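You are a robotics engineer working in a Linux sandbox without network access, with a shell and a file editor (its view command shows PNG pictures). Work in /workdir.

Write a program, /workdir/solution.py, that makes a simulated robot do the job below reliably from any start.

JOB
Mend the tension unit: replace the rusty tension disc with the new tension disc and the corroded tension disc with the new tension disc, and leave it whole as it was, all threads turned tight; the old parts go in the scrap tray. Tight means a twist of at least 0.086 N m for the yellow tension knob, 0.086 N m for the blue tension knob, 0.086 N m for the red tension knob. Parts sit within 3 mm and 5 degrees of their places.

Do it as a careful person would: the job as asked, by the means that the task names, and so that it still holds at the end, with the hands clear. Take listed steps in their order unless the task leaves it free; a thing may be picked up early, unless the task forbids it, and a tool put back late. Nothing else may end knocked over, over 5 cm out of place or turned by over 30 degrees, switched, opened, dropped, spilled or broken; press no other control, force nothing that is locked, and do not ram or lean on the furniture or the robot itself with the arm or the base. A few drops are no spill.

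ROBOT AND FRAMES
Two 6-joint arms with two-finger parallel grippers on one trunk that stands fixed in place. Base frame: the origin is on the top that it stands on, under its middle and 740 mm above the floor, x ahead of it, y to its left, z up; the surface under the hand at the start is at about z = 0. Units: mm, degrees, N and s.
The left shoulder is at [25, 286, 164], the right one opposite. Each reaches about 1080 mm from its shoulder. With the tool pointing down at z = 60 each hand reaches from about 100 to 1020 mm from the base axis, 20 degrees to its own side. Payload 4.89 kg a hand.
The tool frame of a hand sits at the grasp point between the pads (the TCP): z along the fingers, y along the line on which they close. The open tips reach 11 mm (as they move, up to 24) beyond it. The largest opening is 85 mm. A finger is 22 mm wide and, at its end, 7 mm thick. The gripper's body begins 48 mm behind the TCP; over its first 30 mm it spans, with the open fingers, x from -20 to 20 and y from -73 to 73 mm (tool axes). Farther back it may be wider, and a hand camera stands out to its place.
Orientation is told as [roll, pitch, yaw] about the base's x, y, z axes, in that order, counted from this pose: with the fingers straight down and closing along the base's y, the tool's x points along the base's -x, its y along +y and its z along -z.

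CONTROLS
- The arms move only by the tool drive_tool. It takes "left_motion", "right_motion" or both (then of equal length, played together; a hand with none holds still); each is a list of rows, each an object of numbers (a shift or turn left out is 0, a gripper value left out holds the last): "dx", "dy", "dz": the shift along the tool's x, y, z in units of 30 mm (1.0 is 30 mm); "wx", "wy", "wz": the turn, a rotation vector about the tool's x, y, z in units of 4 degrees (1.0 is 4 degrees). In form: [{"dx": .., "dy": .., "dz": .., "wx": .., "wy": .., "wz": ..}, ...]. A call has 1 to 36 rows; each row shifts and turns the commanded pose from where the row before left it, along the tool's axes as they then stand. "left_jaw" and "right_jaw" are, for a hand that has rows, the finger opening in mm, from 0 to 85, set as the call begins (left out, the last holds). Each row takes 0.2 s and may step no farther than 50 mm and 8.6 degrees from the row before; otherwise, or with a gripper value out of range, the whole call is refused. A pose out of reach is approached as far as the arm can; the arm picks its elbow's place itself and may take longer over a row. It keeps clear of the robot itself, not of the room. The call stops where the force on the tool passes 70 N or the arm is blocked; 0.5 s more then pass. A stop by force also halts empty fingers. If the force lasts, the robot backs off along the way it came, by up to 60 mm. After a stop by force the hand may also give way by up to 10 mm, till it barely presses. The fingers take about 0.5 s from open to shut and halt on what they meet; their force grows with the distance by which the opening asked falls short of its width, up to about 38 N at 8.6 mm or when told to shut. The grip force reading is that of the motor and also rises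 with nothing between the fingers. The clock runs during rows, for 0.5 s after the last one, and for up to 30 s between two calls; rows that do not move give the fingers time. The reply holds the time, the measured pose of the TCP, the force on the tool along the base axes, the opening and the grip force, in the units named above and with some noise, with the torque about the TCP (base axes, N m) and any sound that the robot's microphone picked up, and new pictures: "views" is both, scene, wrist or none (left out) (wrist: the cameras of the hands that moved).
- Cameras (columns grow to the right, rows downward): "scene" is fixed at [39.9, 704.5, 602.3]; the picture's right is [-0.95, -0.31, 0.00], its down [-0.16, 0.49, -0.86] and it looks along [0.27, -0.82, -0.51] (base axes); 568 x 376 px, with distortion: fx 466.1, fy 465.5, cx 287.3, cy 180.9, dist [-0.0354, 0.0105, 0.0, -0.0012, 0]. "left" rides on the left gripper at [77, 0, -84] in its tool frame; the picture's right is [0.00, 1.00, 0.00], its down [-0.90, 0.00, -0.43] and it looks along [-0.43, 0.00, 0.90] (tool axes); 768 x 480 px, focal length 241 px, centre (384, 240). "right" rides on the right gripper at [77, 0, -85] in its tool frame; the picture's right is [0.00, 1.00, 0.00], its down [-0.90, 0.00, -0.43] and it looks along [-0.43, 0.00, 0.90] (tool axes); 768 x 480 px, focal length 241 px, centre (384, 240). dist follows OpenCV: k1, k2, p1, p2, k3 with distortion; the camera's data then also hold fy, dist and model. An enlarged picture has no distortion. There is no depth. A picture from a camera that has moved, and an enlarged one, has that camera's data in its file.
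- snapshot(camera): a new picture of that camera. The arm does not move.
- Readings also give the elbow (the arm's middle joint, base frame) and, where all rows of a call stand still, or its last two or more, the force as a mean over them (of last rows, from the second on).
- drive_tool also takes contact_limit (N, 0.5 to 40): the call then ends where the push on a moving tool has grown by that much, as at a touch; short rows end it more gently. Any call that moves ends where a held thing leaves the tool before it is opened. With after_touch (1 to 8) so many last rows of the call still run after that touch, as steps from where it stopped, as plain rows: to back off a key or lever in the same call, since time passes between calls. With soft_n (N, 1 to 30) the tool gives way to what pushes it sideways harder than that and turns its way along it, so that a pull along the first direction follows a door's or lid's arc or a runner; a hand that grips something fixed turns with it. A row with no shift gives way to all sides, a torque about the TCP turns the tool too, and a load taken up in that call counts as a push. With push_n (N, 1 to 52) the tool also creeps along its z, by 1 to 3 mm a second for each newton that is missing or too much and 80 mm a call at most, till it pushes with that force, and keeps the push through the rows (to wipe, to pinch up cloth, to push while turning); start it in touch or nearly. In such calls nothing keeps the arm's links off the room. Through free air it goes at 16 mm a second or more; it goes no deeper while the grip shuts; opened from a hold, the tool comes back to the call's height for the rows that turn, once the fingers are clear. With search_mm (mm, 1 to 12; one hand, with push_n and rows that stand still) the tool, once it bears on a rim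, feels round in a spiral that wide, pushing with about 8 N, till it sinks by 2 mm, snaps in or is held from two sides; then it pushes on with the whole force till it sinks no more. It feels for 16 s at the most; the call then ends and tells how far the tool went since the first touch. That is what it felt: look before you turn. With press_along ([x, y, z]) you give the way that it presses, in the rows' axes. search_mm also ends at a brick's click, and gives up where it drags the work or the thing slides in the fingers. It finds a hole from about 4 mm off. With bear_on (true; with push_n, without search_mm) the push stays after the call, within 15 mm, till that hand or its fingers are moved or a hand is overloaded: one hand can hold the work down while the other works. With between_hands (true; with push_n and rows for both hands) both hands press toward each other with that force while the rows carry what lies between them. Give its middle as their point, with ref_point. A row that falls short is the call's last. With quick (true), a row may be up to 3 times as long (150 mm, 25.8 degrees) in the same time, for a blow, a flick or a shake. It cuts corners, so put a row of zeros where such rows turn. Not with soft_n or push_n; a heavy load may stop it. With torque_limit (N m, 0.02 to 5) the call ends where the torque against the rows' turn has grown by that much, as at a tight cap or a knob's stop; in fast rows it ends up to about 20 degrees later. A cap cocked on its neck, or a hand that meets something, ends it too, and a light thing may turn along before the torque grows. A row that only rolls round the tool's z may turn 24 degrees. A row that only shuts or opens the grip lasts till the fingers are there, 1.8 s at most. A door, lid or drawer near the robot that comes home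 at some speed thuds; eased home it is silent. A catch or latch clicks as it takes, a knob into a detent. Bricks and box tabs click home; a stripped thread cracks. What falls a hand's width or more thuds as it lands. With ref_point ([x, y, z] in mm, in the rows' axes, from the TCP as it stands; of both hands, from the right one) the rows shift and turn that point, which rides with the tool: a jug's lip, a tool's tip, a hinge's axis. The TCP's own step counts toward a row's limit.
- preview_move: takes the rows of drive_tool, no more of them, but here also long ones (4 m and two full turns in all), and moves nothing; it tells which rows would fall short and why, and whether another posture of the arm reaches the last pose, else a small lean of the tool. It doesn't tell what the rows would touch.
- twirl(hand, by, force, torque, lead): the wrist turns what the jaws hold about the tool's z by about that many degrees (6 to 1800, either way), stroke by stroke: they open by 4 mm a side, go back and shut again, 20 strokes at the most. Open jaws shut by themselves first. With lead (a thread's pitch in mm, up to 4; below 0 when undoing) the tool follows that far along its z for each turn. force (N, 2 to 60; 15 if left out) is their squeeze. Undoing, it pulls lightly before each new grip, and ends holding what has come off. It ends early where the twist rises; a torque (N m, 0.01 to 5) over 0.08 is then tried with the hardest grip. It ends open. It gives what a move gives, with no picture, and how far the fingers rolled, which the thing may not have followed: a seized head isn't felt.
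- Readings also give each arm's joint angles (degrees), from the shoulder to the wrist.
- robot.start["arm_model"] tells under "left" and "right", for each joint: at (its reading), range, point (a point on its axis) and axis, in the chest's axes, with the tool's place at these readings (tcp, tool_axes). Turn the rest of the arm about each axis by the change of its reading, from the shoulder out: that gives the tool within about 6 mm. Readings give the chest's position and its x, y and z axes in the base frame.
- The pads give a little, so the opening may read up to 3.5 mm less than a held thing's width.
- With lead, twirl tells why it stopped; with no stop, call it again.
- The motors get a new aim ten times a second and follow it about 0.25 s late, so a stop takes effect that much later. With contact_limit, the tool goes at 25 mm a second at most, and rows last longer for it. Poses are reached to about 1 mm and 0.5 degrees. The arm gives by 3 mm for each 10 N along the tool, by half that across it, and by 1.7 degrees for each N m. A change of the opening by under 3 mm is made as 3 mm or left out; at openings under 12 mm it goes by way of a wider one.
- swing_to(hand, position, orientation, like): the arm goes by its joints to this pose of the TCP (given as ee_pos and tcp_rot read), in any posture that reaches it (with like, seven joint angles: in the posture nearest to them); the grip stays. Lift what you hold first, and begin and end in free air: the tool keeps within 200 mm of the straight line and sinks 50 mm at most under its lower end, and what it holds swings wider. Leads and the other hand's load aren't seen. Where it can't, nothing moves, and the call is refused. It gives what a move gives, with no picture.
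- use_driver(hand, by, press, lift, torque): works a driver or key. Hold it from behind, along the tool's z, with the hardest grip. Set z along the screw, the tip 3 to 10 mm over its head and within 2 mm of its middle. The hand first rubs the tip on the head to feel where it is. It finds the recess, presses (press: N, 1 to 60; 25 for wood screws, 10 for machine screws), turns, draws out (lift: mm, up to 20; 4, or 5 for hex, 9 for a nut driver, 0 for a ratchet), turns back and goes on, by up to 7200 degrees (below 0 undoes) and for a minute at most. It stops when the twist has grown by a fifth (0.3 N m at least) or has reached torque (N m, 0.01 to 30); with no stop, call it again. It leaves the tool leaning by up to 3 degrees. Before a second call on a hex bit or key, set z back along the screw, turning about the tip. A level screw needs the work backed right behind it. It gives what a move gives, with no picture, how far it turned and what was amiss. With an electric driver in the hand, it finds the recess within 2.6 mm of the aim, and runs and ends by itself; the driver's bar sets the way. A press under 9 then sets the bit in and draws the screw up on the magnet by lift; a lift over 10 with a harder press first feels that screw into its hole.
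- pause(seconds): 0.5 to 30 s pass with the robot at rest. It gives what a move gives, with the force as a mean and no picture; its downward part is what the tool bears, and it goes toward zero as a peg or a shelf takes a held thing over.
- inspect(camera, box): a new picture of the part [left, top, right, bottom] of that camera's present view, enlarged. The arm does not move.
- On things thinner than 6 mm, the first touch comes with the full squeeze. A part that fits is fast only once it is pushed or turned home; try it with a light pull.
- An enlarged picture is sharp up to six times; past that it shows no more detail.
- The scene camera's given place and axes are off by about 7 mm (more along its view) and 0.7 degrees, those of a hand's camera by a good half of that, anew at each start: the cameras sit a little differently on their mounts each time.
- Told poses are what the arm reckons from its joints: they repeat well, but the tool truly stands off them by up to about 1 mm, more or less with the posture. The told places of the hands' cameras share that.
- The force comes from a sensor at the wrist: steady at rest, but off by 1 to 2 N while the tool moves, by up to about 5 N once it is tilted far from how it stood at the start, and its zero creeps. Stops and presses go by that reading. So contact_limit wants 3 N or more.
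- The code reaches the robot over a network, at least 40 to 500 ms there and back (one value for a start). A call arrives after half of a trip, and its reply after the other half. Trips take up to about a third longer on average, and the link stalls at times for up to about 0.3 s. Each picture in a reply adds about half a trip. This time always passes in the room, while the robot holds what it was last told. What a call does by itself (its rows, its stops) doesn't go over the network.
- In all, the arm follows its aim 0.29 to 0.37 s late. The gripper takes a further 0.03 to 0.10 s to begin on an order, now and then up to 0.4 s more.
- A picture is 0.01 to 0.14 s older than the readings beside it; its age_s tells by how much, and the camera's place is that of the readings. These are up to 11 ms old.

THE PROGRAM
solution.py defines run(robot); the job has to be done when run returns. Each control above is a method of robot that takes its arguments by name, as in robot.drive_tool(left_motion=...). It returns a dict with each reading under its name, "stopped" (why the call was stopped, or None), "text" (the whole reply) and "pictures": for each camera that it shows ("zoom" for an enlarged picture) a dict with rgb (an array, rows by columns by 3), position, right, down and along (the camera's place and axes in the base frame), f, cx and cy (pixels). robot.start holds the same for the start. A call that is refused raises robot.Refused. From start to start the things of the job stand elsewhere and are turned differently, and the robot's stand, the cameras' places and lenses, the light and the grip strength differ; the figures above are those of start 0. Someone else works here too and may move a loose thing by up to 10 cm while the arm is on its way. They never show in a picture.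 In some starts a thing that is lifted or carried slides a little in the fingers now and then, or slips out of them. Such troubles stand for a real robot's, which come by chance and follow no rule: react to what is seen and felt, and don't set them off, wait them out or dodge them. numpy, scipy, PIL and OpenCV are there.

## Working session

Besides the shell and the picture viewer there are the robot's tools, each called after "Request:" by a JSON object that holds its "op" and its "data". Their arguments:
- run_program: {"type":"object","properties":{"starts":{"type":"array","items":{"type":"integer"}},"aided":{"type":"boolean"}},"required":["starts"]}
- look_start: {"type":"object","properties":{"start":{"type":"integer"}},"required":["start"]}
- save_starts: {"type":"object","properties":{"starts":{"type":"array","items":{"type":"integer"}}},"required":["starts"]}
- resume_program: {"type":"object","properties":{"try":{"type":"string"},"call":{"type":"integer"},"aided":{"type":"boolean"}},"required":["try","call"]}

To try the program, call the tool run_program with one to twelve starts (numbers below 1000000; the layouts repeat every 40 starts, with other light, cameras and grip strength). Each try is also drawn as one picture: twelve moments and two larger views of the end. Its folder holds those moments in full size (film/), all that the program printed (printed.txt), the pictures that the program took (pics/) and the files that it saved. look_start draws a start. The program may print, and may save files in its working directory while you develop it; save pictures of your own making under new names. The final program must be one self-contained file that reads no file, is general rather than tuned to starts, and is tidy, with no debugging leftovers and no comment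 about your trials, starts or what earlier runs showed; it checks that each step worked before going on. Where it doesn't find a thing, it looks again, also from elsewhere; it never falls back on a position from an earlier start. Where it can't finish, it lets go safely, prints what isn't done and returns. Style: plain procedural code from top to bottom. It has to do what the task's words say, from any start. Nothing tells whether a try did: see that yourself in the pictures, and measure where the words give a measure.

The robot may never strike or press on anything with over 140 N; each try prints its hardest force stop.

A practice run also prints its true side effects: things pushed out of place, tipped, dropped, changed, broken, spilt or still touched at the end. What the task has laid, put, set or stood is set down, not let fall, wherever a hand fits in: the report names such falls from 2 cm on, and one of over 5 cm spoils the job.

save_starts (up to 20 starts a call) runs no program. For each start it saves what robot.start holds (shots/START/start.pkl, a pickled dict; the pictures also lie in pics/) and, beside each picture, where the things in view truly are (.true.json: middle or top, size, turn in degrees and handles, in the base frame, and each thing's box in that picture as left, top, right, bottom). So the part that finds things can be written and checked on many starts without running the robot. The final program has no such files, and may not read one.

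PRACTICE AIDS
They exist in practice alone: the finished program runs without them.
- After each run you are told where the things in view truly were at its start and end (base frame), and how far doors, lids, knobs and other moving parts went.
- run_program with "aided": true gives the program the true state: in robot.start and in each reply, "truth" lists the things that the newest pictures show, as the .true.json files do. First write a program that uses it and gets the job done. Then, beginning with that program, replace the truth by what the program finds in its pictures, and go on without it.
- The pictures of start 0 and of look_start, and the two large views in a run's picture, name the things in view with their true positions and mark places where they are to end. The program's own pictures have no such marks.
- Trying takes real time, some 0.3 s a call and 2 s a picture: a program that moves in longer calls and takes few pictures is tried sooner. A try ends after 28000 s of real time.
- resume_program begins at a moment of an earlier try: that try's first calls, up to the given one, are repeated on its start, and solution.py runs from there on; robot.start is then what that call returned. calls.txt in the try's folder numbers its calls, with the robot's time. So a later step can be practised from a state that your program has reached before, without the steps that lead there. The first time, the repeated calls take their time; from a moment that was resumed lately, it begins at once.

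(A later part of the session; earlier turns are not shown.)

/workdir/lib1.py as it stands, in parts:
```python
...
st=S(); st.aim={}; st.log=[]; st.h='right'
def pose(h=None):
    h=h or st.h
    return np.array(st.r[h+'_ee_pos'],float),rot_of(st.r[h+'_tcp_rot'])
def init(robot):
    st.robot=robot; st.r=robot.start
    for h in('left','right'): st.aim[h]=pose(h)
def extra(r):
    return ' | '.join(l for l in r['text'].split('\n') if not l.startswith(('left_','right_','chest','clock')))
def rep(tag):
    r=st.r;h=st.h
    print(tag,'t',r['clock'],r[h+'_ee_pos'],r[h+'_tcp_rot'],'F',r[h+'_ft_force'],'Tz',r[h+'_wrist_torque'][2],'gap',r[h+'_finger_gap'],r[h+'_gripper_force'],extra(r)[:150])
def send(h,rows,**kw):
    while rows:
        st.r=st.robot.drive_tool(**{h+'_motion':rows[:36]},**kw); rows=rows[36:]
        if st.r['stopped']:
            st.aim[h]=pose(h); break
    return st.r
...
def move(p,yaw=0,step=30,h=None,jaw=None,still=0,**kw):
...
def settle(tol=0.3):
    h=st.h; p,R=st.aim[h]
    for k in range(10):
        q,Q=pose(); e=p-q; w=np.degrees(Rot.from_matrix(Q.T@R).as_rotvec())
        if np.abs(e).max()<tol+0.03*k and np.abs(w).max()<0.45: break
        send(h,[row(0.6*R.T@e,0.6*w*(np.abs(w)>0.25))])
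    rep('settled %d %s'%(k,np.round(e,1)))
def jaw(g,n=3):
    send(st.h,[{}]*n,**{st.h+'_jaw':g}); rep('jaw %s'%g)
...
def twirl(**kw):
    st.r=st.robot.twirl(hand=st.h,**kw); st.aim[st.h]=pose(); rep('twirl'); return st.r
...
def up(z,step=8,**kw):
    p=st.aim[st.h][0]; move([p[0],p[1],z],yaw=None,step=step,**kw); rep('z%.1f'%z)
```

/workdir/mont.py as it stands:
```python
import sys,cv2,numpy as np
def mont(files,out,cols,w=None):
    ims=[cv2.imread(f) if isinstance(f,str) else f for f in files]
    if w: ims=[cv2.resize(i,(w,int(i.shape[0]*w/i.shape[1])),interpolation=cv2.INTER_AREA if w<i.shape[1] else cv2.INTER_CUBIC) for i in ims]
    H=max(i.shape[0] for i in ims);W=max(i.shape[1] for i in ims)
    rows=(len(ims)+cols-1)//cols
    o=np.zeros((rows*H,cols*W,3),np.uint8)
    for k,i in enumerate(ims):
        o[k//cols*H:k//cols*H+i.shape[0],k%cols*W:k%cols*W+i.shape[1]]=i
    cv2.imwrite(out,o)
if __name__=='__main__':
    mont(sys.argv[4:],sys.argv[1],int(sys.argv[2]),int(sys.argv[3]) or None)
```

Request:
{"op": "run_program", "data": {"starts": [5], "aided": true}}

```text
start 5: the program ran to its end; ended at 504 s after 190 calls; force stops 0; side effects: tn knob0 is still touched; picture: runs/007_start5/film.png
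truly, at the start (base frame, mm): tension disc middle [370.0, -210.0, 23.0], turned -90.0 degrees; tension disc middle [270.0, 25.0, 59.0], turned -90.0 degrees; tension spring middle [270.0, 25.0, 70.0], turned -90.0 degrees; tension disc middle [270.0, -40.0, 55.0], turned -90.0 degrees; tension disc middle [270.0, -40.0, 59.0], turned -90.0 degrees; tension spring middle [270.0, -40.0, 70.0], turned -90.0 degrees; tension disc middle [370.0, -280.0, 23.0], turned -90.0 degrees; tension disc middle [270.0, -105.0, 59.0], turned -90.0 degrees; tension spring middle [270.0, -105.0, 70.0], turned -90.0 degrees; yellow tension knob middle [270.0, 25.0, 87.0], turned -90.0 degrees; blue tension knob middle [270.0, -40.0, 87.0], turned -90.0 degrees; red tension knob middle [270.0, -105.0, 87.0], turned -90.0 degrees; rusty tension disc middle [270.0, 25.0, 55.0], turned -90.0 degrees; corroded tension disc middle [270.0, -105.0, 55.0], turned -90.0 degrees; tray top [290.0, 175.0, 13.0], turned 0.0 degrees; tension unit leaflet middle [584.0, -61.0, 133.0], turned -86.0 degrees
truly, at the end (base frame, mm): tension disc middle [269.0, 24.0, 55.0], turned -95.0 degrees; tension disc middle [270.0, 25.0, 59.0], turned -89.0 degrees; tension spring middle [270.0, 25.0, 70.0], turned -90.0 degrees; tension disc middle [270.0, -40.0, 55.0], turned -90.0 degrees; tension disc middle [270.0, -40.0, 59.0], turned -90.0 degrees; tension spring middle [270.0, -40.0, 70.0], turned -90.0 degrees; tension disc middle [370.0, -280.0, 23.0], turned -90.0 degrees; tension disc middle [270.0, -105.0, 59.0], turned -90.0 degrees; tension spring middle [270.0, -105.0, 70.0], turned -90.0 degrees; yellow tension knob middle [270.0, 25.0, 98.0], turned -89.0 degrees; blue tension knob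 middle [270.0, -40.0, 87.0], turned -90.0 degrees; red tension knob middle [270.0, -105.0, 87.0], turned -90.0 degrees; rusty tension disc middle [260.0, 176.0, 15.0], turned -90.0 degrees; corroded tension disc middle [270.0, -105.0, 55.0], turned -90.0 degrees; tray top [290.0, 175.0, 13.0], turned 0.0 degrees; tension bracket middle [270.0, -40.0, 50.0], turned -90.0 degrees
ch as was ask
jaw 28 t 474.3 [269.8, 24.8, 89.8] [0.0, -0.2, 0.2] F [0.3, 0.2, 0.1] Tz 0.0 gap 28.3 0.0 right joints allow a turn about the tool's z of: [120.0, -220.0]
z135.0 t 476.5 [269.8, 24.8, 135.2] [0.0, -0.2, 0.2] F [0.1, 0.6, -0.7] Tz -0.02 gap 28.3 0.1 right joints allow a turn about the tool's z of: [120.0, -220.0]
   zoom spring2_fitted [('tension spri', [270.0, 25.0, 70.0], -90.0, 0), ('tension disc', [270.0, 25.0, 59.0], -89.0, 0)]
z57.0 t 481.1 [354.6, 70.6, 56.6] [-0.1, -0.1, -0.3] F [-0.3, 0.0, -0.3] Tz -0.01 gap 35.1 0.0 right joints allow a turn about the tool's z of: [130.0, -220.0]
settled 4 [ 0.  -0.3 -0.1] t 486.1 [355.0, 70.3, 57.1] [-0.1, -0.1, 0.2] F [-0.5, 0.3, -0.6] Tz 0.0 gap 35.1 0.0 right joints allow a turn about the tool's z of: [130.0, -220.0]
   zoom knob2_before [('yellow tensi', [355.0, 70.0, 17.0], -89.0, 0), ('tension disc', [269.0, 24.0, 55.0], -95.0, 0)]
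z35.8 t 488.3 [354.9, 70.2, 36.1] [0.0, -0.1, 0.2] F [-0.5, 0.3, -0.1] Tz -0.01 gap 35.1 0.0 right joints allow a turn about the tool's z of: [130.0, -220.0]
settled 1 [ 0.1 -0.1 -0.2] t 489.5 [354.9, 70.1, 36.0] [0.0, -0.1, 0.2] F [-0.3, 0.1, 0.0] Tz -0.01 gap 35.1 0.1 right joints allow a turn about the tool's z of: [130.0, -220.0]
jaw 16 t 491.4 [354.9, 70.1, 36.1] [0.0, -0.1, 0.2] F [-0.4, -0.2, -0.1] Tz -0.01 gap 24.9 33.1 right joints allow a turn about the tool's z of: [130.0, -220.0]
z135.0 t 495.0 [355.0, 69.8, 134.5] [-0.1, -0.1, 0.2] F [0.0, -0.3, -0.8] Tz -0.03 gap 24.9 33.6 right joints allow a turn about the tool's z of: [130.0, -220.0]
   zoom knob2_held [('yellow tensi', [355.0, 70.0, 115.0], -89.0, 0), ('tension spri', [270.0, 25.0, 70.0], -90.0, 0)]
z126.0 t 499.0 [270.3, 25.2, 125.9] [0.0, -0.1, 0.2] F [0.3, -0.1, 0.1] Tz 0.0 gap 24.9 33.6 right joints allow a turn about the tool's z of: [120.0, -220.0]
settled 1 [-0.3 -0.2  0.1] t 500.2 [270.3, 25.2, 125.9] [0.0, -0.1, 0.2] F [0.4, 0.2, -0.3] Tz 0.0 gap 24.9 33.5 right joints allow a turn about the tool's z of: [120.0, -220.0]
   zoom knob_over [('yellow tensi', [271.0, 25.0, 107.0], -89.0, 0), ('tension spri', [270.0, 25.0, 70.0], -90.0, 0)]
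touch t 503.3 [270.3, 24.7, 117.0] [-0.1, -0.1, 0.2] F [-0.2, 0.2, 0.6] Tz 0.01 gap 24.9 33.6 right joints allow a turn about the tool's z of: [120.0, -220.0] | stopped in row 9 (right hand): the force on the tool changed by as much as was aske
   zoom knob_on [('yellow tensi', [270.0, 25.0, 98.0], -89.0, 0), ('tension spri', [270.0, 25.0, 70.0], -90.0, 0)]
```

```bash
cd /workdir; R=$(ls -d runs/* | tail -1); echo $R; ls $R; cut -c1-210 $R/printed.txt | grep -v '^z[0-9]' 
```

```text
runs/007_start5
calls.txt
film
film.png
log.pkl
pics
printed.txt
solution.py
z01_knob_before.png
z02_knob_held.png
z03_knob_low.png
z04_knob_laid.png
z05_spring_before.png
z06_spring_held.png
z07_spring_low.png
z08_spring_laid.png
z09_upper_before.png
z10_upper_held.png
z11_upper_low.png
z12_upper_laid.png
z13_rusty_before.png
z14_rusty_held.png
z15_rusty_low.png
z16_rusty_laid.png
z17_new_before.png
z18_new_held.png
z19_new_over.png
z20_new_fitted.png
z21_upper2_before.png
z22_upper2_held.png
z23_upper2_over.png
z24_upper2_fitted.png
z25_spring2_before.png
z26_spring2_held.png
z27_spring2_over.png
z28_spring2_fitted.png
z29_knob2_before.png
z30_knob2_held.png
z31_knob_over.png
z32_knob_on.png
settled 8 [0.1 0.4 0.4] t 23.1 [269.9, 24.6, 134.6] [0.0, 0.0, 0.0] F [0.0, 0.1, 0.5] Tz 0.01 gap 34.8 0.1 right joints allow a turn about the tool's z of: [120.0, -220.0]
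   zoom knob_before [('yellow tensi', [270.0, 25.0, 87.0], -90.0, 0), ('tension spri', [270.0, 25.0, 70.0], -90.0, 0)]
settled 1 [-0.3 -0.1 -0.2] t 26.7 [270.3, 25.1, 106.2] [0.0, 0.0, 0.0] F [0.1, -0.2, 0.3] Tz 0.02 gap 34.8 0.0 right joints allow a turn about the tool's z of: [120.0, -220.0]
twirl t 81.5 [269.5, 24.7, 108.3] [-0.4, -0.1, 179.9] F [0.3, 0.2, 0.0] Tz -0.01 gap 38.0 0.0 fingers rolled: -720.0 | strokes: 5
twirl t 144.0 [269.1, 25.0, 109.7] [0.6, -0.7, 179.6] F [0.3, -0.6, -0.5] Tz 0.0 gap 38.0 0.1 fingers rolled: -720.0 | strokes: 5
twirl t 207.4 [269.8, 25.0, 110.8] [1.1, -0.3, 179.5] F [-0.2, 0.3, -0.5] Tz 0.0 gap 38.0 0.1 fingers rolled: -720.0 | strokes: 5
twirl t 225.6 [270.0, 25.4, 116.8] [0.9, -0.6, -160.7] F [0.0, 0.3, -0.7] Tz -0.02 gap 24.9 33.9 fingers rolled: -200.0 | strokes: 2 | stopped: it has come off its thread and is still held
back t 233.2 [269.7, 25.3, 135.4] [0.1, 0.0, 0.0] F [0.4, 0.2, -0.6] Tz 0.0 gap 24.9 33.6 right joints allow a turn about the tool's z of: [120.0, -220.0]
   zoom knob_held [('yellow tensi', [270.0, 26.0, 117.0], -89.0, 1), ('tension spri', [269.0, 25.0, 70.0], -90.0, 0)]
   zoom knob_low [('yellow tensi', [355.0, 71.0, 38.0], -89.0, 1), ('rusty tensio', [269.0, 25.0, 55.0], -90.0, 0)]
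touch t 243.0 [355.1, 70.2, 35.2] [0.1, 0.0, 0.1] F [-0.1, 0.3, 0.7] Tz -0.01 gap 24.9 33.9 right joints allow a turn about the tool's z of: [130.0, -220.0] | stopped in row 18 (right hand): the force on the to
jaw 35 t 244.8 [355.1, 70.2, 35.1] [0.1, 0.0, 0.1] F [0.1, 0.3, 0.0] Tz 0.0 gap 34.8 0.1 right joints allow a turn about the tool's z of: [130.0, -220.0]
   zoom knob_laid [('yellow tensi', [355.0, 70.0, 17.0], -89.0, 0), ('rusty tensio', [269.0, 25.0, 55.0], -90.0, 0)]
settled 4 [ 0.2  0.3 -0.2] t 257.3 [269.8, 24.7, 111.2] [0.1, 0.0, 0.1] F [-0.3, -0.2, -0.1] Tz 0.01 gap 27.9 0.0 right joints allow a turn about the tool's z of: [120.0, -220.0]
   zoom spring_before [('tension spri', [269.0, 25.0, 70.0], -90.0, 0), ('tension disc', [269.0, 25.0, 59.0], -90.0, 0)]
settled 1 [ 0.2  0.3 -0.1] t 260.7 [269.8, 24.7, 90.1] [0.1, 0.0, 0.1] F [-0.2, -0.2, 0.1] Tz 0.0 gap 27.9 0.0 right joints allow a turn about the tool's z of: [120.0, -220.0]
jaw 9 t 262.6 [269.8, 24.7, 90.2] [0.1, 0.0, 0.1] F [0.0, -0.2, -0.2] Tz 0.0 gap 16.3 28.0 right joints allow a turn about the tool's z of: [120.0, -220.0]
   zoom spring_held [('tension spri', [269.0, 25.0, 115.0], -90.0, 0), ('tension disc', [269.0, 25.0, 59.0], -90.0, 0)]
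   zoom spring_low [('tension spri', [355.0, 20.0, 38.0], -90.0, 0), ('yellow tensi', [355.0, 70.0, 17.0], -89.0, 0)]
touch t 274.3 [355.3, 19.7, 38.3] [0.1, 0.0, 0.1] F [0.3, 0.1, 0.6] Tz -0.01 gap 16.3 28.1 right joints allow a turn about the tool's z of: [130.0, -210.0] | stopped in row 17 (right hand): the force on the too
jaw 28 t 276.1 [355.3, 19.7, 38.3] [0.1, 0.0, 0.1] F [0.1, 0.1, 0.2] Tz -0.01 gap 27.9 0.1 right joints allow a turn about the tool's z of: [130.0, -210.0]
   zoom spring_laid [('tension spri', [355.0, 20.0, 18.0], -90.0, 0), ('yellow tensi', [355.0, 70.0, 17.0], -89.0, 0)]
settled 0 [-0.2  0.2 -0.2] t 283.6 [270.2, 24.8, 102.8] [0.1, 0.1, 0.1] F [0.2, 0.3, 0.5] Tz 0.01 gap 40.1 0.0 right joints allow a turn about the tool's z of: [120.0, -220.0]
   zoom upper_before [('tension disc', [269.0, 25.0, 59.0], -90.0, 0), ('rusty tensio', [269.0, 25.0, 55.0], -90.0, 0)]
settled 1 [ 0.1  0.3 -0.1] t 287.1 [269.9, 24.7, 81.1] [0.1, 0.0, 0.1] F [0.0, -0.4, -0.1] Tz 0.01 gap 40.1 0.0 right joints allow a turn about the tool's z of: [120.0, -220.0]
jaw 21 t 289.6 [270.0, 25.5, 81.2] [-0.4, 0.1, 0.1] F [0.0, 0.1, 0.2] Tz 0.01 gap 29.6 33.4 right joints allow a turn about the tool's z of: [120.0, -220.0]
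   zoom upper_held [('tension disc', [269.0, 25.0, 113.0], -90.0, 0), ('rusty tensio', [269.0, 25.0, 55.0], -90.0, 0)]
   zoom upper_low [('tension disc', [354.0, -34.0, 31.0], -90.0, 0), ('repair board', [310.0, -40.0, 15.0], -90.0, 0)]
touch t 302.0 [354.9, -34.3, 33.2] [-0.4, 0.1, 0.1] F [0.3, -0.1, 0.5] Tz -0.01 gap 29.6 33.2 right joints allow a turn about the tool's z of: [130.0, -210.0] | stopped in row 17 (right hand): the force on the 
jaw 40 t 303.8 [354.8, -34.4, 33.2] [-0.4, 0.1, 0.1] F [0.2, -0.3, 0.3] Tz 0.0 gap 40.5 0.1 right joints allow a turn about the tool's z of: [130.0, -210.0]
   zoom upper_laid [('tension disc', [354.0, -34.0, 11.0], -90.0, 0), ('repair board', [310.0, -40.0, 15.0], -90.0, 0)]
settled 8 [0.4 0.4 0. ] t 321.6 [269.6, 24.6, 97.0] [0.2, 0.2, 0.1] F [0.1, -0.2, -0.3] Tz -0.01 gap 40.5 0.0 right joints allow a turn about the tool's z of: [120.0, -220.0]
   zoom rusty_before [('rusty tensio', [269.0, 25.0, 55.0], -90.0, 0), ('tension disc', [270.0, -40.0, 55.0], -90.0, 0)]
settled 1 [0.2 0.2 0.3] t 324.9 [269.8, 24.8, 75.1] [0.2, 0.2, 0.1] F [0.4, -0.4, 0.6] Tz 0.0 gap 40.5 0.2 right joints allow a turn about the tool's z of: [120.0, -220.0]
jaw 21 t 327.5 [269.8, 24.8, 75.1] [0.2, 0.2, 0.1] F [0.3, -0.4, 0.1] Tz 0.01 gap 30.0 32.9 right joints allow a turn about the tool's z of: [120.0, -220.0]
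   zoom rusty_held [('rusty tensio', [270.0, 25.0, 115.0], -90.0, 0), ('blue tension', [270.0, -40.0, 87.0], -90.0, 0)]
   zoom rusty_low [('rusty tensio', [260.0, 175.0, 37.0], -90.0, 0), ('scrap tray', [290.0, 175.0, 20.0], 0.0, 0)]
touch t 340.4 [260.9, 175.4, 36.3] [0.2, 0.2, 0.1] F [0.1, -0.1, 0.7] Tz 0.0 gap 30.0 33.2 right joints allow a turn about the tool's z of: [110.0, -230.0] | stopped in row 17 (right hand): the force on the too
jaw 40 t 342.0 [260.9, 175.3, 36.2] [0.2, 0.2, 0.1] F [0.1, 0.2, 0.0] Tz 0.0 gap 40.5 0.1 right joints allow a turn about the tool's z of: [110.0, -230.0]
   zoom rusty_laid [('rusty tensio', [260.0, 176.0, 15.0], -90.0, 0), ('scrap tray', [290.0, 175.0, 20.0], 0.0, 0)]
settled 3 [-0.2  0.3 -0.2] t 355.8 [370.2, -210.3, 65.2] [0.0, -0.2, 0.1] F [-0.3, 0.2, -0.6] Tz -0.01 gap 40.5 0.1 right joints allow a turn about the tool's z of: [160.0, -180.0]
   zoom new_before [('tension disc', [370.0, -210.0, 23.0], -90.0, 0), ('tension disc', [370.0, -280.0, 23.0], -90.0, 0)]
settled 2 [0. 0. 0.] t 360.4 [370.0, -210.0, 43.4] [0.0, -0.2, 0.1] F [0.0, 0.4, -0.3] Tz 0.0 gap 40.5 0.1 right joints allow a turn about the tool's z of: [160.0, -180.0]
jaw 21 t 362.3 [370.0, -210.1, 43.5] [0.0, -0.2, 0.1] F [-0.1, 0.6, 0.2] Tz -0.01 gap 30.0 27.8 right joints allow a turn about the tool's z of: [160.0, -180.0]
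   zoom new_held [('tension disc', [369.0, -210.0, 114.0], -90.0, 0), ('tension disc', [370.0, -280.0, 23.0], -90.0, 0)]
settled 7 [-0.4 -0.5 -0.4] t 380.1 [270.4, 25.5, 126.4] [0.0, -0.2, 0.1] F [-0.1, 0.4, -0.6] Tz -0.01 gap 30.0 27.0 right joints allow a turn about the tool's z of: [120.0, -220.0]
   zoom new_over [('tension disc', [270.0, 26.0, 106.0], -90.0, 0), ('blue tension', [270.0, -40.0, 87.0], -90.0, 0)]
touch t 383.8 [270.4, 25.4, 111.8] [0.0, -0.2, 0.1] F [0.3, 0.0, -0.1] Tz 0.01 gap 30.0 27.7 right joints allow a turn about the tool's z of: [120.0, -220.0] | stopped in row 12 (right hand): the force on the t
jaw 40 t 385.6 [270.3, 25.4, 111.8] [0.0, -0.2, 0.1] F [-0.1, 0.1, 0.0] Tz 0.01 gap 39.5 0.0 right joints allow a turn about the tool's z of: [120.0, -220.0]
   zoom new_fitted [('tension disc', [269.0, 24.0, 55.0], -95.0, 0), ('tension spri', [270.0, -40.0, 70.0], -90.0, 0)]
settled 7 [ 0.1 -0.5  0. ] t 400.7 [354.9, -34.5, 54.6] [0.0, -0.2, 0.1] F [-0.3, 0.2, 0.1] Tz -0.01 gap 39.5 0.0 right joints allow a turn about the tool's z of: [130.0, -210.0]
   zoom upper2_before [('tension disc', [354.0, -34.0, 11.0], -90.0, 0), ('repair board', [310.0, -40.0, 15.0], -90.0, 0)]
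settled 5 [0.1 0.1 0.4] t 409.1 [354.9, -35.1, 32.6] [0.0, -0.2, 0.1] F [0.0, 0.2, 0.0] Tz -0.01 gap 39.5 0.1 right joints allow a turn about the tool's z of: [130.0, -210.0]
jaw 21 t 410.9 [355.0, -35.1, 33.7] [0.1, 0.2, -0.3] F [-0.1, 0.2, -0.2] Tz -0.01 gap 29.6 33.2 right joints allow a turn about the tool's z of: [130.0, -210.0]
   zoom upper2_held [('tension disc', [355.0, -35.0, 113.0], -90.0, 0), ('blue tension', [270.0, -40.0, 87.0], -90.0, 0)]
settled 4 [0.1 0.3 0. ] t 423.8 [269.9, 24.7, 126.0] [0.1, 0.2, 0.2] F [0.0, 0.2, -0.1] Tz -0.01 gap 29.6 33.3 right joints allow a turn about the tool's z of: [120.0, -220.0]
   zoom upper2_over [('tension disc', [269.0, 25.0, 104.0], -89.0, 0), ('tension disc', [269.0, 24.0, 55.0], -95.0, 0)]
touch t 431.7 [270.5, 24.7, 81.3] [0.1, 0.2, 0.2] F [0.3, 0.2, 0.7] Tz 0.0 gap 29.6 32.4 right joints allow a turn about the tool's z of: [120.0, -220.0] | stopped in row 33 (right hand): the force on the tool 
jaw 40 t 433.6 [270.5, 24.7, 81.3] [0.1, 0.2, 0.2] F [-0.1, 0.3, -0.2] Tz -0.01 gap 40.5 0.2 right joints allow a turn about the tool's z of: [120.0, -220.0]
   zoom upper2_fitted [('tension disc', [270.0, 25.0, 59.0], -89.0, 0), ('tension disc', [269.0, 24.0, 55.0], -95.0, 0)]
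settled 6 [-0.1 -0.4 -0.1] t 447.9 [355.1, 20.4, 59.1] [0.0, -0.2, 0.2] F [0.0, -0.2, -0.4] Tz -0.02 gap 28.3 0.1 right joints allow a turn about the tool's z of: [130.0, -210.0]
   zoom spring2_before [('tension spri', [355.0, 20.0, 18.0], -90.0, 0), ('yellow tensi', [355.0, 70.0, 17.0], -89.0, 0)]
settled 3 [0.  0.1 0. ] t 453.8 [355.0, 19.9, 38.0] [0.0, -0.2, 0.2] F [-0.5, -0.1, 0.3] Tz -0.01 gap 28.3 0.0 right joints allow a turn about the tool's z of: [130.0, -210.0]
jaw 9 t 455.6 [354.8, 20.0, 38.1] [0.0, -0.2, 0.2] F [-0.4, 0.1, 0.4] Tz -0.01 gap 16.3 28.3 right joints allow a turn about the tool's z of: [130.0, -210.0]
   zoom spring2_held [('tension spri', [355.0, 20.0, 116.0], -90.0, 0), ('tension disc', [270.0, 25.0, 59.0], -89.0, 0)]
settled 2 [-0.3  0.1  0. ] t 465.7 [270.3, 24.9, 126.0] [0.0, -0.2, 0.2] F [0.0, 0.0, -0.3] Tz 0.01 gap 16.3 28.3 right joints allow a turn about the tool's z of: [120.0, -220.0]
   zoom spring2_over [('tension spri', [270.0, 25.0, 106.0], -90.0, 0), ('tension disc', [270.0, 25.0, 59.0], -89.0, 0)]
touch t 472.4 [269.9, 24.8, 89.9] [0.0, -0.2, 0.2] F [-0.2, 0.1, 0.5] Tz 0.0 gap 16.3 29.1 right joints allow a turn about the tool's z of: [120.0, -220.0] | stopped in row 27 (right hand): the force on the too
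jaw 28 t 474.3 [269.8, 24.8, 89.8] [0.0, -0.2, 0.2] F [0.3, 0.2, 0.1] Tz 0.0 gap 28.3 0.0 right joints allow a turn about the tool's z of: [120.0, -220.0]
   zoom spring2_fitted [('tension spri', [270.0, 25.0, 70.0], -90.0, 0), ('tension disc', [270.0, 25.0, 59.0], -89.0, 0)]
settled 4 [ 0.  -0.3 -0.1] t 486.1 [355.0, 70.3, 57.1] [-0.1, -0.1, 0.2] F [-0.5, 0.3, -0.6] Tz 0.0 gap 35.1 0.0 right joints allow a turn about the tool's z of: [130.0, -220.0]
   zoom knob2_before [('yellow tensi', [355.0, 70.0, 17.0], -89.0, 0), ('tension disc', [269.0, 24.0, 55.0], -95.0, 0)]
settled 1 [ 0.1 -0.1 -0.2] t 489.5 [354.9, 70.1, 36.0] [0.0, -0.1, 0.2] F [-0.3, 0.1, 0.0] Tz -0.01 gap 35.1 0.1 right joints allow a turn about the tool's z of: [130.0, -220.0]
jaw 16 t 491.4 [354.9, 70.1, 36.1] [0.0, -0.1, 0.2] F [-0.4, -0.2, -0.1] Tz -0.01 gap 24.9 33.1 right joints allow a turn about the tool's z of: [130.0, -220.0]
   zoom knob2_held [('yellow tensi', [355.0, 70.0, 115.0], -89.0, 0), ('tension spri', [270.0, 25.0, 70.0], -90.0, 0)]
settled 1 [-0.3 -0.2  0.1] t 500.2 [270.3, 25.2, 125.9] [0.0, -0.1, 0.2] F [0.4, 0.2, -0.3] Tz 0.0 gap 24.9 33.5 right joints allow a turn about the tool's z of: [120.0, -220.0]
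   zoom knob_over [('yellow tensi', [271.0, 25.0, 107.0], -89.0, 0), ('tension spri', [270.0, 25.0, 70.0], -90.0, 0)]
touch t 503.3 [270.3, 24.7, 117.0] [-0.1, -0.1, 0.2] F [-0.2, 0.2, 0.6] Tz 0.01 gap 24.9 33.6 right joints allow a turn about the tool's z of: [120.0, -220.0] | stopped in row 9 (right hand): the force on the t
   zoom knob_on [('yellow tensi', [270.0, 25.0, 98.0], -89.0, 0), ('tension spri', [270.0, 25.0, 70.0], -90.0, 0)]
```

```bash
cd /workdir; P=runs/007_start5; python3 mont.py v/a.png 4 480 $P/z0[3-9]*.png $P/z1[0-9]*.png $P/z2[01]*.png $P/z32*.png
```

```text
(no output)
```

View /workdir/v/a.png

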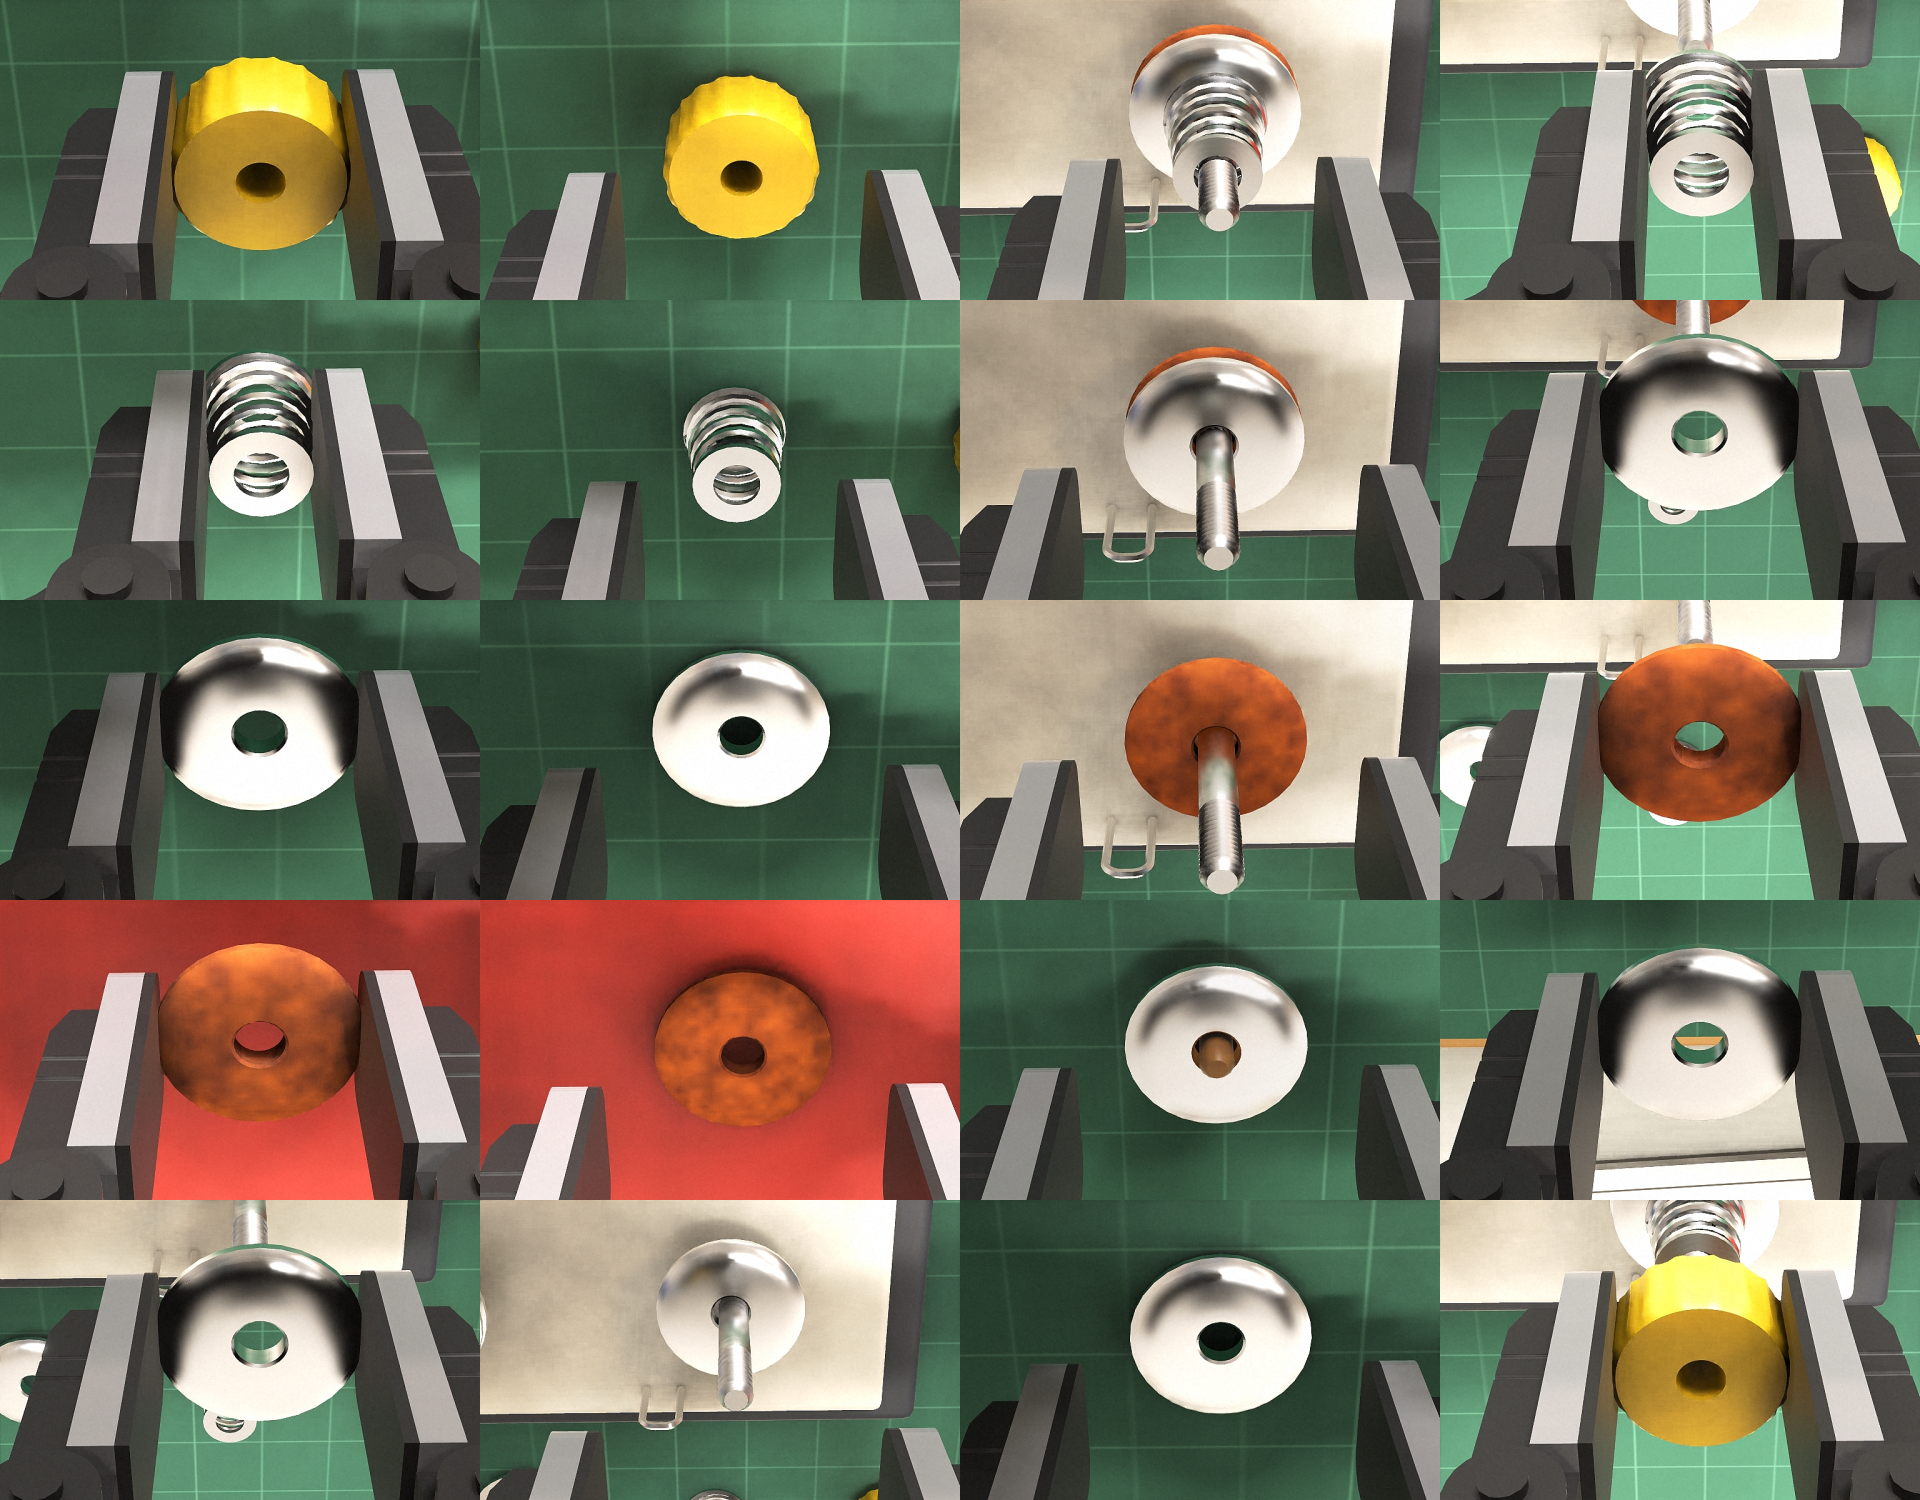

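```bash
cd /workdir; sed -i "s/('left_','right_','chest','clock')/('left_','right_','chest','clock','right joints')/" lib1.py; cat lib1.py > solution.py; cat >> solution.py <<'E'
def tr(name):
    t=st.robot.snapshot(camera='right')['truth']
    print('    ',[(x['centre'],x['yaw'],x['tilt']) for x in t if name in x['name']])
def run(robot):
    init(robot); h='right'
    send(h,[{}]*5,push_n=5); st.aim[h]=pose(); rep('push'); tr('yellow')
    for k in range(6):
        r=twirl(by=720,force=20,lead=1.0); tr('yellow'); print(extra(r))
        if r['stopped']: break
    rep('end')
E
```

```text
(no output)
```

Request:
{"op": "resume_program", "data": {"try": "007_start5", "call": 190, "aided": true}}

```text
start 5: the program ran to its end; ended at 699 s after 10 calls; force stops 0; side effects: none; picture: runs/008_start5/film.png
truly, at the start (base frame, mm): tension disc middle [370.0, -210.0, 23.0], turned -90.0 degrees; tension disc middle [270.0, 25.0, 59.0], turned -90.0 degrees; tension spring middle [270.0, 25.0, 70.0], turned -90.0 degrees; tension disc middle [270.0, -40.0, 55.0], turned -90.0 degrees; tension disc middle [270.0, -40.0, 59.0], turned -90.0 degrees; tension spring middle [270.0, -40.0, 70.0], turned -90.0 degrees; tension disc middle [370.0, -280.0, 23.0], turned -90.0 degrees; tension disc middle [270.0, -105.0, 59.0], turned -90.0 degrees; tension spring middle [270.0, -105.0, 70.0], turned -90.0 degrees; yellow tension knob middle [270.0, 25.0, 87.0], turned -90.0 degrees; blue tension knob middle [270.0, -40.0, 87.0], turned -90.0 degrees; red tension knob middle [270.0, -105.0, 87.0], turned -90.0 degrees; rusty tension disc middle [270.0, 25.0, 55.0], turned -90.0 degrees; corroded tension disc middle [270.0, -105.0, 55.0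], turned -90.0 degrees; tray top [290.0, 175.0, 13.0], turned 0.0 degrees; tension unit leaflet middle [584.0, -61.0, 133.0], turned -86.0 degrees
truly, at the end (base frame, mm): tension disc middle [269.0, 24.0, 55.0], turned -95.0 degrees; tension disc middle [269.0, 25.0, 59.0], turned -89.0 degrees; tension spring middle [270.0, 25.0, 70.0], turned -90.0 degrees; tension disc middle [269.0, -40.0, 55.0], turned -90.0 degrees; tension disc middle [269.0, -40.0, 59.0], turned -90.0 degrees; tension disc middle [370.0, -280.0, 23.0], turned -90.0 degrees; tension disc middle [270.0, -105.0, 59.0], turned -90.0 degrees; tension spring middle [270.0, -105.0, 70.0], turned -90.0 degrees; yellow tension knob middle [269.0, 25.0, 87.0], turned 97.0 degrees; blue tension knob middle [269.0, -40.0, 87.0], turned -90.0 degrees; red tension knob middle [270.0, -105.0, 87.0], turned -90.0 degrees; rusty tension disc middle [261.0, 176.0, 15.0], turned -90.0 degrees; corroded tension disc middle [270.0, -105.0, 55.0], turned -90.0 degrees; tray top [290.0, 175.0, 13.0], turned 0.0 degrees; tension bracket middle [269.0, -40.0, 50.0], turned -90.0 degrees; repair board middle [310.0, -40.0, 15.0], turned -90.0 degrees
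push t 505.9 [270.0, 24.7, 116.4] [-0.1, 0.0, 0.2] F [-1.4, -1.2, 4.9] Tz 0.01 gap 24.9 33.7 
     [([270.0, 25.0, 98.0], -89.0, 0)]
twirl t 557.7 [270.0, 24.6, 112.4] [0.4, -0.3, 0.6] F [0.0, 0.3, -0.1] Tz -0.03 gap 38.0 0.2 fingers rolled: 720.0 | strokes: 6
     [([269.0, 25.0, 91.0], -89.0, 0)]
fingers rolled: 720.0 | strokes: 6
twirl t 610.1 [269.3, 24.6, 111.2] [1.1, -1.1, 0.7] F [-0.6, 0.0, -0.2] Tz -0.02 gap 38.0 0.1 fingers rolled: 720.0 | strokes: 6
     [([269.0, 25.0, 89.0], -89.0, 0)]
fingers rolled: 720.0 | strokes: 6
twirl t 663.5 [268.9, 24.2, 107.9] [1.4, -1.0, 0.9] F [0.1, 0.0, -0.7] Tz -0.01 gap 38.0 0.2 fingers rolled: 720.0 | strokes: 6
     [([269.0, 25.0, 87.0], -89.0, 0)]
fingers rolled: 720.0 | strokes: 6
twirl t 698.2 [268.8, 24.7, 106.7] [-1.3, -0.8, 111.2] F [-0.6, 0.0, -0.1] Tz -0.01 gap 37.6 0.0 fingers rolled: 188.0 | strokes: 5 | stopped: it turns too hard, or the strokes slip, at about 0.32 N m
     [([269.0, 25.0, 87.0], 97.0, 0)]
fingers rolled: 188.0 | strokes: 5 | stopped: it turns too hard, or the strokes slip, at about 0.32 N m
end t 698.2 [268.8, 24.7, 106.7] [-1.3, -0.8, 111.2] F [-0.6, 0.0, -0.1] Tz -0.01 gap 37.6 0.0 fingers rolled: 188.0 | strokes: 5 | stopped: it turns too hard, or the strokes slip, at about 0.32 N m
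```

```bash
cd /workdir; tail -10 runs/008_start5/calls.txt; cat lib1.py > solution.py; cat >> solution.py <<'E'
def tr(name):
    t=st.robot.snapshot(camera='right')['truth']
    print('    ',[(x['centre'],x['yaw'],x['tilt']) for x in t if name in x['name']])
def turn(deg,n,**kw):
    p,R=st.aim['right']
    st.aim['right']=(p,R@Rot.from_euler('z',deg,degrees=True).as_matrix())
    r=send('right',[{'wz':deg/4/n}]*n+[{}]*2,**kw)
    print('turn',deg,r['right_tcp_rot'][2],r['right_wrist_torque'][2],r['right_ft_force'],r['right_finger_gap'],extra(r)[:100])
def run(robot):
    init(robot); h='right'
    move([269.6,24.8,107],yaw=170); settle(); jaw(0)
    for k in range(18): turn(15,3)
    tr('yellow')
    jaw(36); up(135); move([270,-40,135],yaw=170); up(107); settle(); jaw(0)
    for k in range(10): turn(3,1)
    for k in range(18): turn(15,3)
    tr('blue')
    jaw(36); up(135); move([270,-105,135],yaw=0); up(107); settle(); jaw(0)
    for k in range(8): turn(-2,1)
    for k in range(6): turn(-15,3)
    tr('red')
    jaw(36); up(135)
E
```

```text
191 505.9 s drive_tool
192 506.2 s snapshot
193 557.7 s twirl
194 558.1 s snapshot
195 610.1 s twirl
196 610.4 s snapshot
197 663.5 s twirl
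198 663.9 s snapshot
199 698.2 s twirl
200 698.6 s snapshot
```

Request:
{"op": "resume_program", "data": {"try": "008_start5", "call": 197, "aided": true}}

```text
start 5: the program crashed; ended at 791 s after 65 calls; force stops 0; side effects: none; picture: runs/009_start5/film.png
truly, at the start (base frame, mm): tension disc middle [370.0, -210.0, 23.0], turned -90.0 degrees; tension disc middle [270.0, 25.0, 59.0], turned -90.0 degrees; tension spring middle [270.0, 25.0, 70.0], turned -90.0 degrees; tension disc middle [270.0, -40.0, 55.0], turned -90.0 degrees; tension disc middle [270.0, -40.0, 59.0], turned -90.0 degrees; tension spring middle [270.0, -40.0, 70.0], turned -90.0 degrees; tension disc middle [370.0, -280.0, 23.0], turned -90.0 degrees; tension disc middle [270.0, -105.0, 59.0], turned -90.0 degrees; tension spring middle [270.0, -105.0, 70.0], turned -90.0 degrees; yellow tension knob middle [270.0, 25.0, 87.0], turned -90.0 degrees; blue tension knob middle [270.0, -40.0, 87.0], turned -90.0 degrees; red tension knob middle [270.0, -105.0, 87.0], turned -90.0 degrees; rusty tension disc middle [270.0, 25.0, 55.0], turned -90.0 degrees; corroded tension disc middle [270.0, -105.0, 55.0], turned -90.0 degrees; tray top [290.0, 175.0, 13.0], turned 0.0 degrees; tension unit leaflet middle [584.0, -61.0, 133.0], turned -86.0 degrees
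truly, at the end (base frame, mm): tension disc middle [269.0, 24.0, 55.0], turned -95.0 degrees; tension disc middle [270.0, 25.0, 59.0], turned -89.0 degrees; tension spring middle [270.0, 25.0, 70.0], turned -90.0 degrees; tension disc middle [270.0, -40.0, 55.0], turned -91.0 degrees; tension disc middle [270.0, -40.0, 59.0], turned -91.0 degrees; tension spring middle [270.0, -40.0, 70.0], turned -91.0 degrees; tension disc middle [370.0, -280.0, 23.0], turned -90.0 degrees; yellow tension knob middle [270.0, 25.0, 87.0], turned 83.0 degrees; blue tension knob middle [270.0, -40.0, 87.0], turned -121.0 degrees; red tension knob middle [270.0, -105.0, 87.0], turned -90.0 degrees; rusty tension disc middle [261.0, 176.0, 15.0], turned -90.0 degrees; tray top [290.0, 175.0, 13.0], turned 0.0 degrees; tension bracket middle [270.0, -40.0, 50.0], turned -90.0 degrees; repair board middle [310.0, -40.0, 15.0], turned -90.0 degrees; scrap tray middle [290.0, 175.0, 20.0], turned 0.0 degrees; tension unit leaflet middle [584.0, -61.0, 133.0], turned -86.0 degrees
n 3 155.6 0.16 [-0.8, -0.9, 0.8] 24.3 
turn 3 152.5 0.21 [-0.1, 0.5, -0.6] 24.9 
turn 3 149.8 0.22 [-2.7, 0.3, -0.3] 24.9 
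turn 3 146.6 0.23 [-1.2, -0.8, 0.6] 24.9 
turn 3 143.6 0.25 [-0.7, -0.3, 1.0] 24.9 
turn 3 140.4 0.26 [-1.2, 0.1, 1.4] 24.9 
turn 15 125.5 0.27 [-0.5, -0.3, 0.8] 24.3 
turn 15 110.5 0.27 [0.8, 0.7, -0.3] 24.9 
turn 15 95.5 0.27 [0.3, -1.2, -0.4] 24.9 
turn 15 80.6 0.15 [0.2, 0.2, -0.4] 24.9 
turn 15 65.6 0.25 [1.0, 0.5, -0.2] 24.9 
turn 15 50.6 0.22 [0.6, -0.4, -0.4] 24.9 
turn 15 35.4 0.21 [-0.3, 0.5, 0.1] 24.9 
turn 15 20.3 0.13 [-0.6, -0.5, 0.1] 24.9 
turn 15 5.7 0.18 [-0.6, 0.2, -0.5] 24.3 
turn 15 -9.7 0.19 [0.2, 0.9, -0.2] 24.9 
turn 15 -24.4 0.25 [-1.2, -0.9, -0.1] 24.9 
turn 15 -39.6 0.08 [-1.6, -1.1, 4.5] 24.3 
turn 15 -54.4 0.19 [-0.1, 0.4, 2.0] 24.9 
turn 15 -69.4 0.3 [-0.4, 0.3, 0.9] 24.9 
turn 15 -84.6 0.14 [-0.1, -0.2, 0.7] 24.3 
turn 15 -99.4 0.15 [0.9, 0.5, -0.2] 24.9 
turn 15 -114.4 0.33 [0.1, 0.5, -0.4] 24.9 
turn 15 -129.5 0.17 [-0.1, -0.2, 0.1] 24.9 
     [([270.0, -40.0, 87.0], -121.0, 0)]
jaw 36 t 790.8 [270.2, -40.2, 107.0] [0.0, 0.2, -129.7] F [-0.5, 0.3, -0.1] Tz -0.01 gap 35.5 0.0 
solution.py:30: RuntimeWarning: divide by zero encountered in scalar divide
  if abs(j7+sg*np.degrees(rv[2]))>172: rv=rv*(1-2*np.pi/np.linalg.norm(rv))
solution.py:30: RuntimeWarning: invalid value encountered in multiply
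  if abs(j7+sg*np.degrees(rv[2]))>172: rv=rv*(1-2*np.pi/np.linalg.norm(rv))
Traceback (most recent call last):
  File "solution.py", line 88, in run
    jaw(36); up(135); move([270,-105,135],yaw=0); up(107); settle(); jaw(0)
             ~~^^^^^
  File "solution.py", line 70, in up
    p=st.aim[st.h][0]; move([p[0],p[1],z],yaw=None,step=step,**kw); rep('z%.1f'%z)
                       ~~~~^^^^^^^^^^^^^^^^^^^^^^^^^^^^^^^^^^^^^^^
  File "solution.py", line 35, in move
    return send(h,rows,**kw)
  File "solution.py", line 20, in send
    st.r=st.robot.drive_tool(**{h+'_motion':rows[:36]},**kw); rows=rows[36:]
         ~~~~~~~~~~~~~~~~~~~^^^^^^^^^^^^^^^^^^^^^^^^^^^^^^^^
Refused: NaN is not a number from -50 to 50
```

```bash
cd /workdir; R=$(ls -d runs/* | tail -1); echo $R; cut -c1-110 $R/printed.txt | head -40
```

```text
runs/009_start5
settled 4 [-0.4  0.4  0.1] t 674.0 [270.0, 24.4, 106.9] [-0.2, 0.0, 170.2] F [-0.9, 0.1, -0.9] Tz -0.02 gap 38
jaw 0 t 675.8 [270.0, 24.4, 107.0] [-0.1, 0.0, 170.2] F [-0.6, 0.9, -0.2] Tz -0.02 gap 24.3 33.8 
turn 15 155.0 -0.01 [-0.5, -0.3, -0.6] 24.3 
turn 15 140.2 -0.02 [-0.5, 0.1, -0.2] 24.3 
turn 15 125.2 0.0 [-0.9, 0.0, -0.2] 24.3 
turn 15 110.1 -0.01 [-0.5, 0.0, -0.3] 24.3 
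turn 15 95.0 0.01 [-1.1, -0.2, -0.6] 24.3 
turn 15 80.1 0.01 [-4.1, 0.6, 0.3] 24.3 
turn 15 65.2 0.0 [-5.0, -2.2, 0.5] 24.3 
turn 15 50.0 -0.01 [-4.3, 0.3, 0.7] 24.3 
turn 15 35.4 0.0 [-4.6, 1.3, -0.1] 24.3 
turn 15 20.1 0.02 [-4.1, 1.0, -0.2] 24.3 
turn 15 5.4 0.14 [-3.8, -0.5, 0.8] 24.3 
turn 15 -9.4 0.22 [-3.8, -0.2, 1.2] 24.9 
turn 15 -24.4 0.28 [0.4, 1.1, -0.5] 24.9 
turn 15 -39.1 0.28 [0.2, 0.8, 0.0] 24.3 
turn 15 -54.3 0.2 [0.5, 1.3, -0.6] 24.9 
turn 15 -69.4 0.25 [1.3, 3.5, -0.2] 24.9 
turn 15 -84.4 0.23 [1.4, 0.9, -0.4] 24.3 
turn 15 -99.3 0.21 [0.1, 0.6, -0.3] 24.9 
     [([270.0, 25.0, 87.0], 83.0, 0)]
jaw 36 t 715.1 [269.6, 24.1, 107.1] [0.0, 0.0, -99.9] F [-0.3, 0.3, -0.4] Tz -0.03 gap 35.9 0.1 
z135.0 t 717.0 [269.2, 23.9, 134.6] [0.0, 0.0, -99.9] F [-0.6, 0.2, -1.1] Tz -0.03 gap 35.9 0.1 
z107.0 t 726.6 [270.3, -40.6, 107.2] [-0.1, 0.2, 170.2] F [-0.4, 0.2, -0.1] Tz 0.0 gap 35.9 0.1 
settled 4 [ 0.4 -0.1  0. ] t 731.5 [269.6, -39.9, 107.0] [-0.1, -0.3, 170.2] F [0.2, 0.4, -0.4] Tz 0.0 gap 35.
jaw 0 t 733.6 [269.5, -40.2, 106.9] [0.0, 0.2, 170.2] F [0.1, -1.8, -0.1] Tz -0.01 gap 24.3 33.6 
turn 3 167.3 0.15 [0.4, 0.6, -0.6] 24.3 
turn 3 164.4 0.18 [0.2, 1.0, -0.2] 24.3 
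turn 3 161.5 0.13 [0.3, 0.0, -0.3] 24.3 
turn 3 158.7 0.22 [0.2, 1.0, -0.4] 24.3 
turn 3 155.6 0.16 [-0.8, -0.9, 0.8] 24.3 
turn 3 152.5 0.21 [-0.1, 0.5, -0.6] 24.9 
turn 3 149.8 0.22 [-2.7, 0.3, -0.3] 24.9 
turn 3 146.6 0.23 [-1.2, -0.8, 0.6] 24.9 
turn 3 143.6 0.25 [-0.7, -0.3, 1.0] 24.9 
turn 3 140.4 0.26 [-1.2, 0.1, 1.4] 24.9 
turn 15 125.5 0.27 [-0.5, -0.3, 0.8] 24.3 
turn 15 110.5 0.27 [0.8, 0.7, -0.3] 24.9 
turn 15 95.5 0.27 [0.3, -1.2, -0.4] 24.9 
turn 15 80.6 0.15 [0.2, 0.2, -0.4] 24.9 
```

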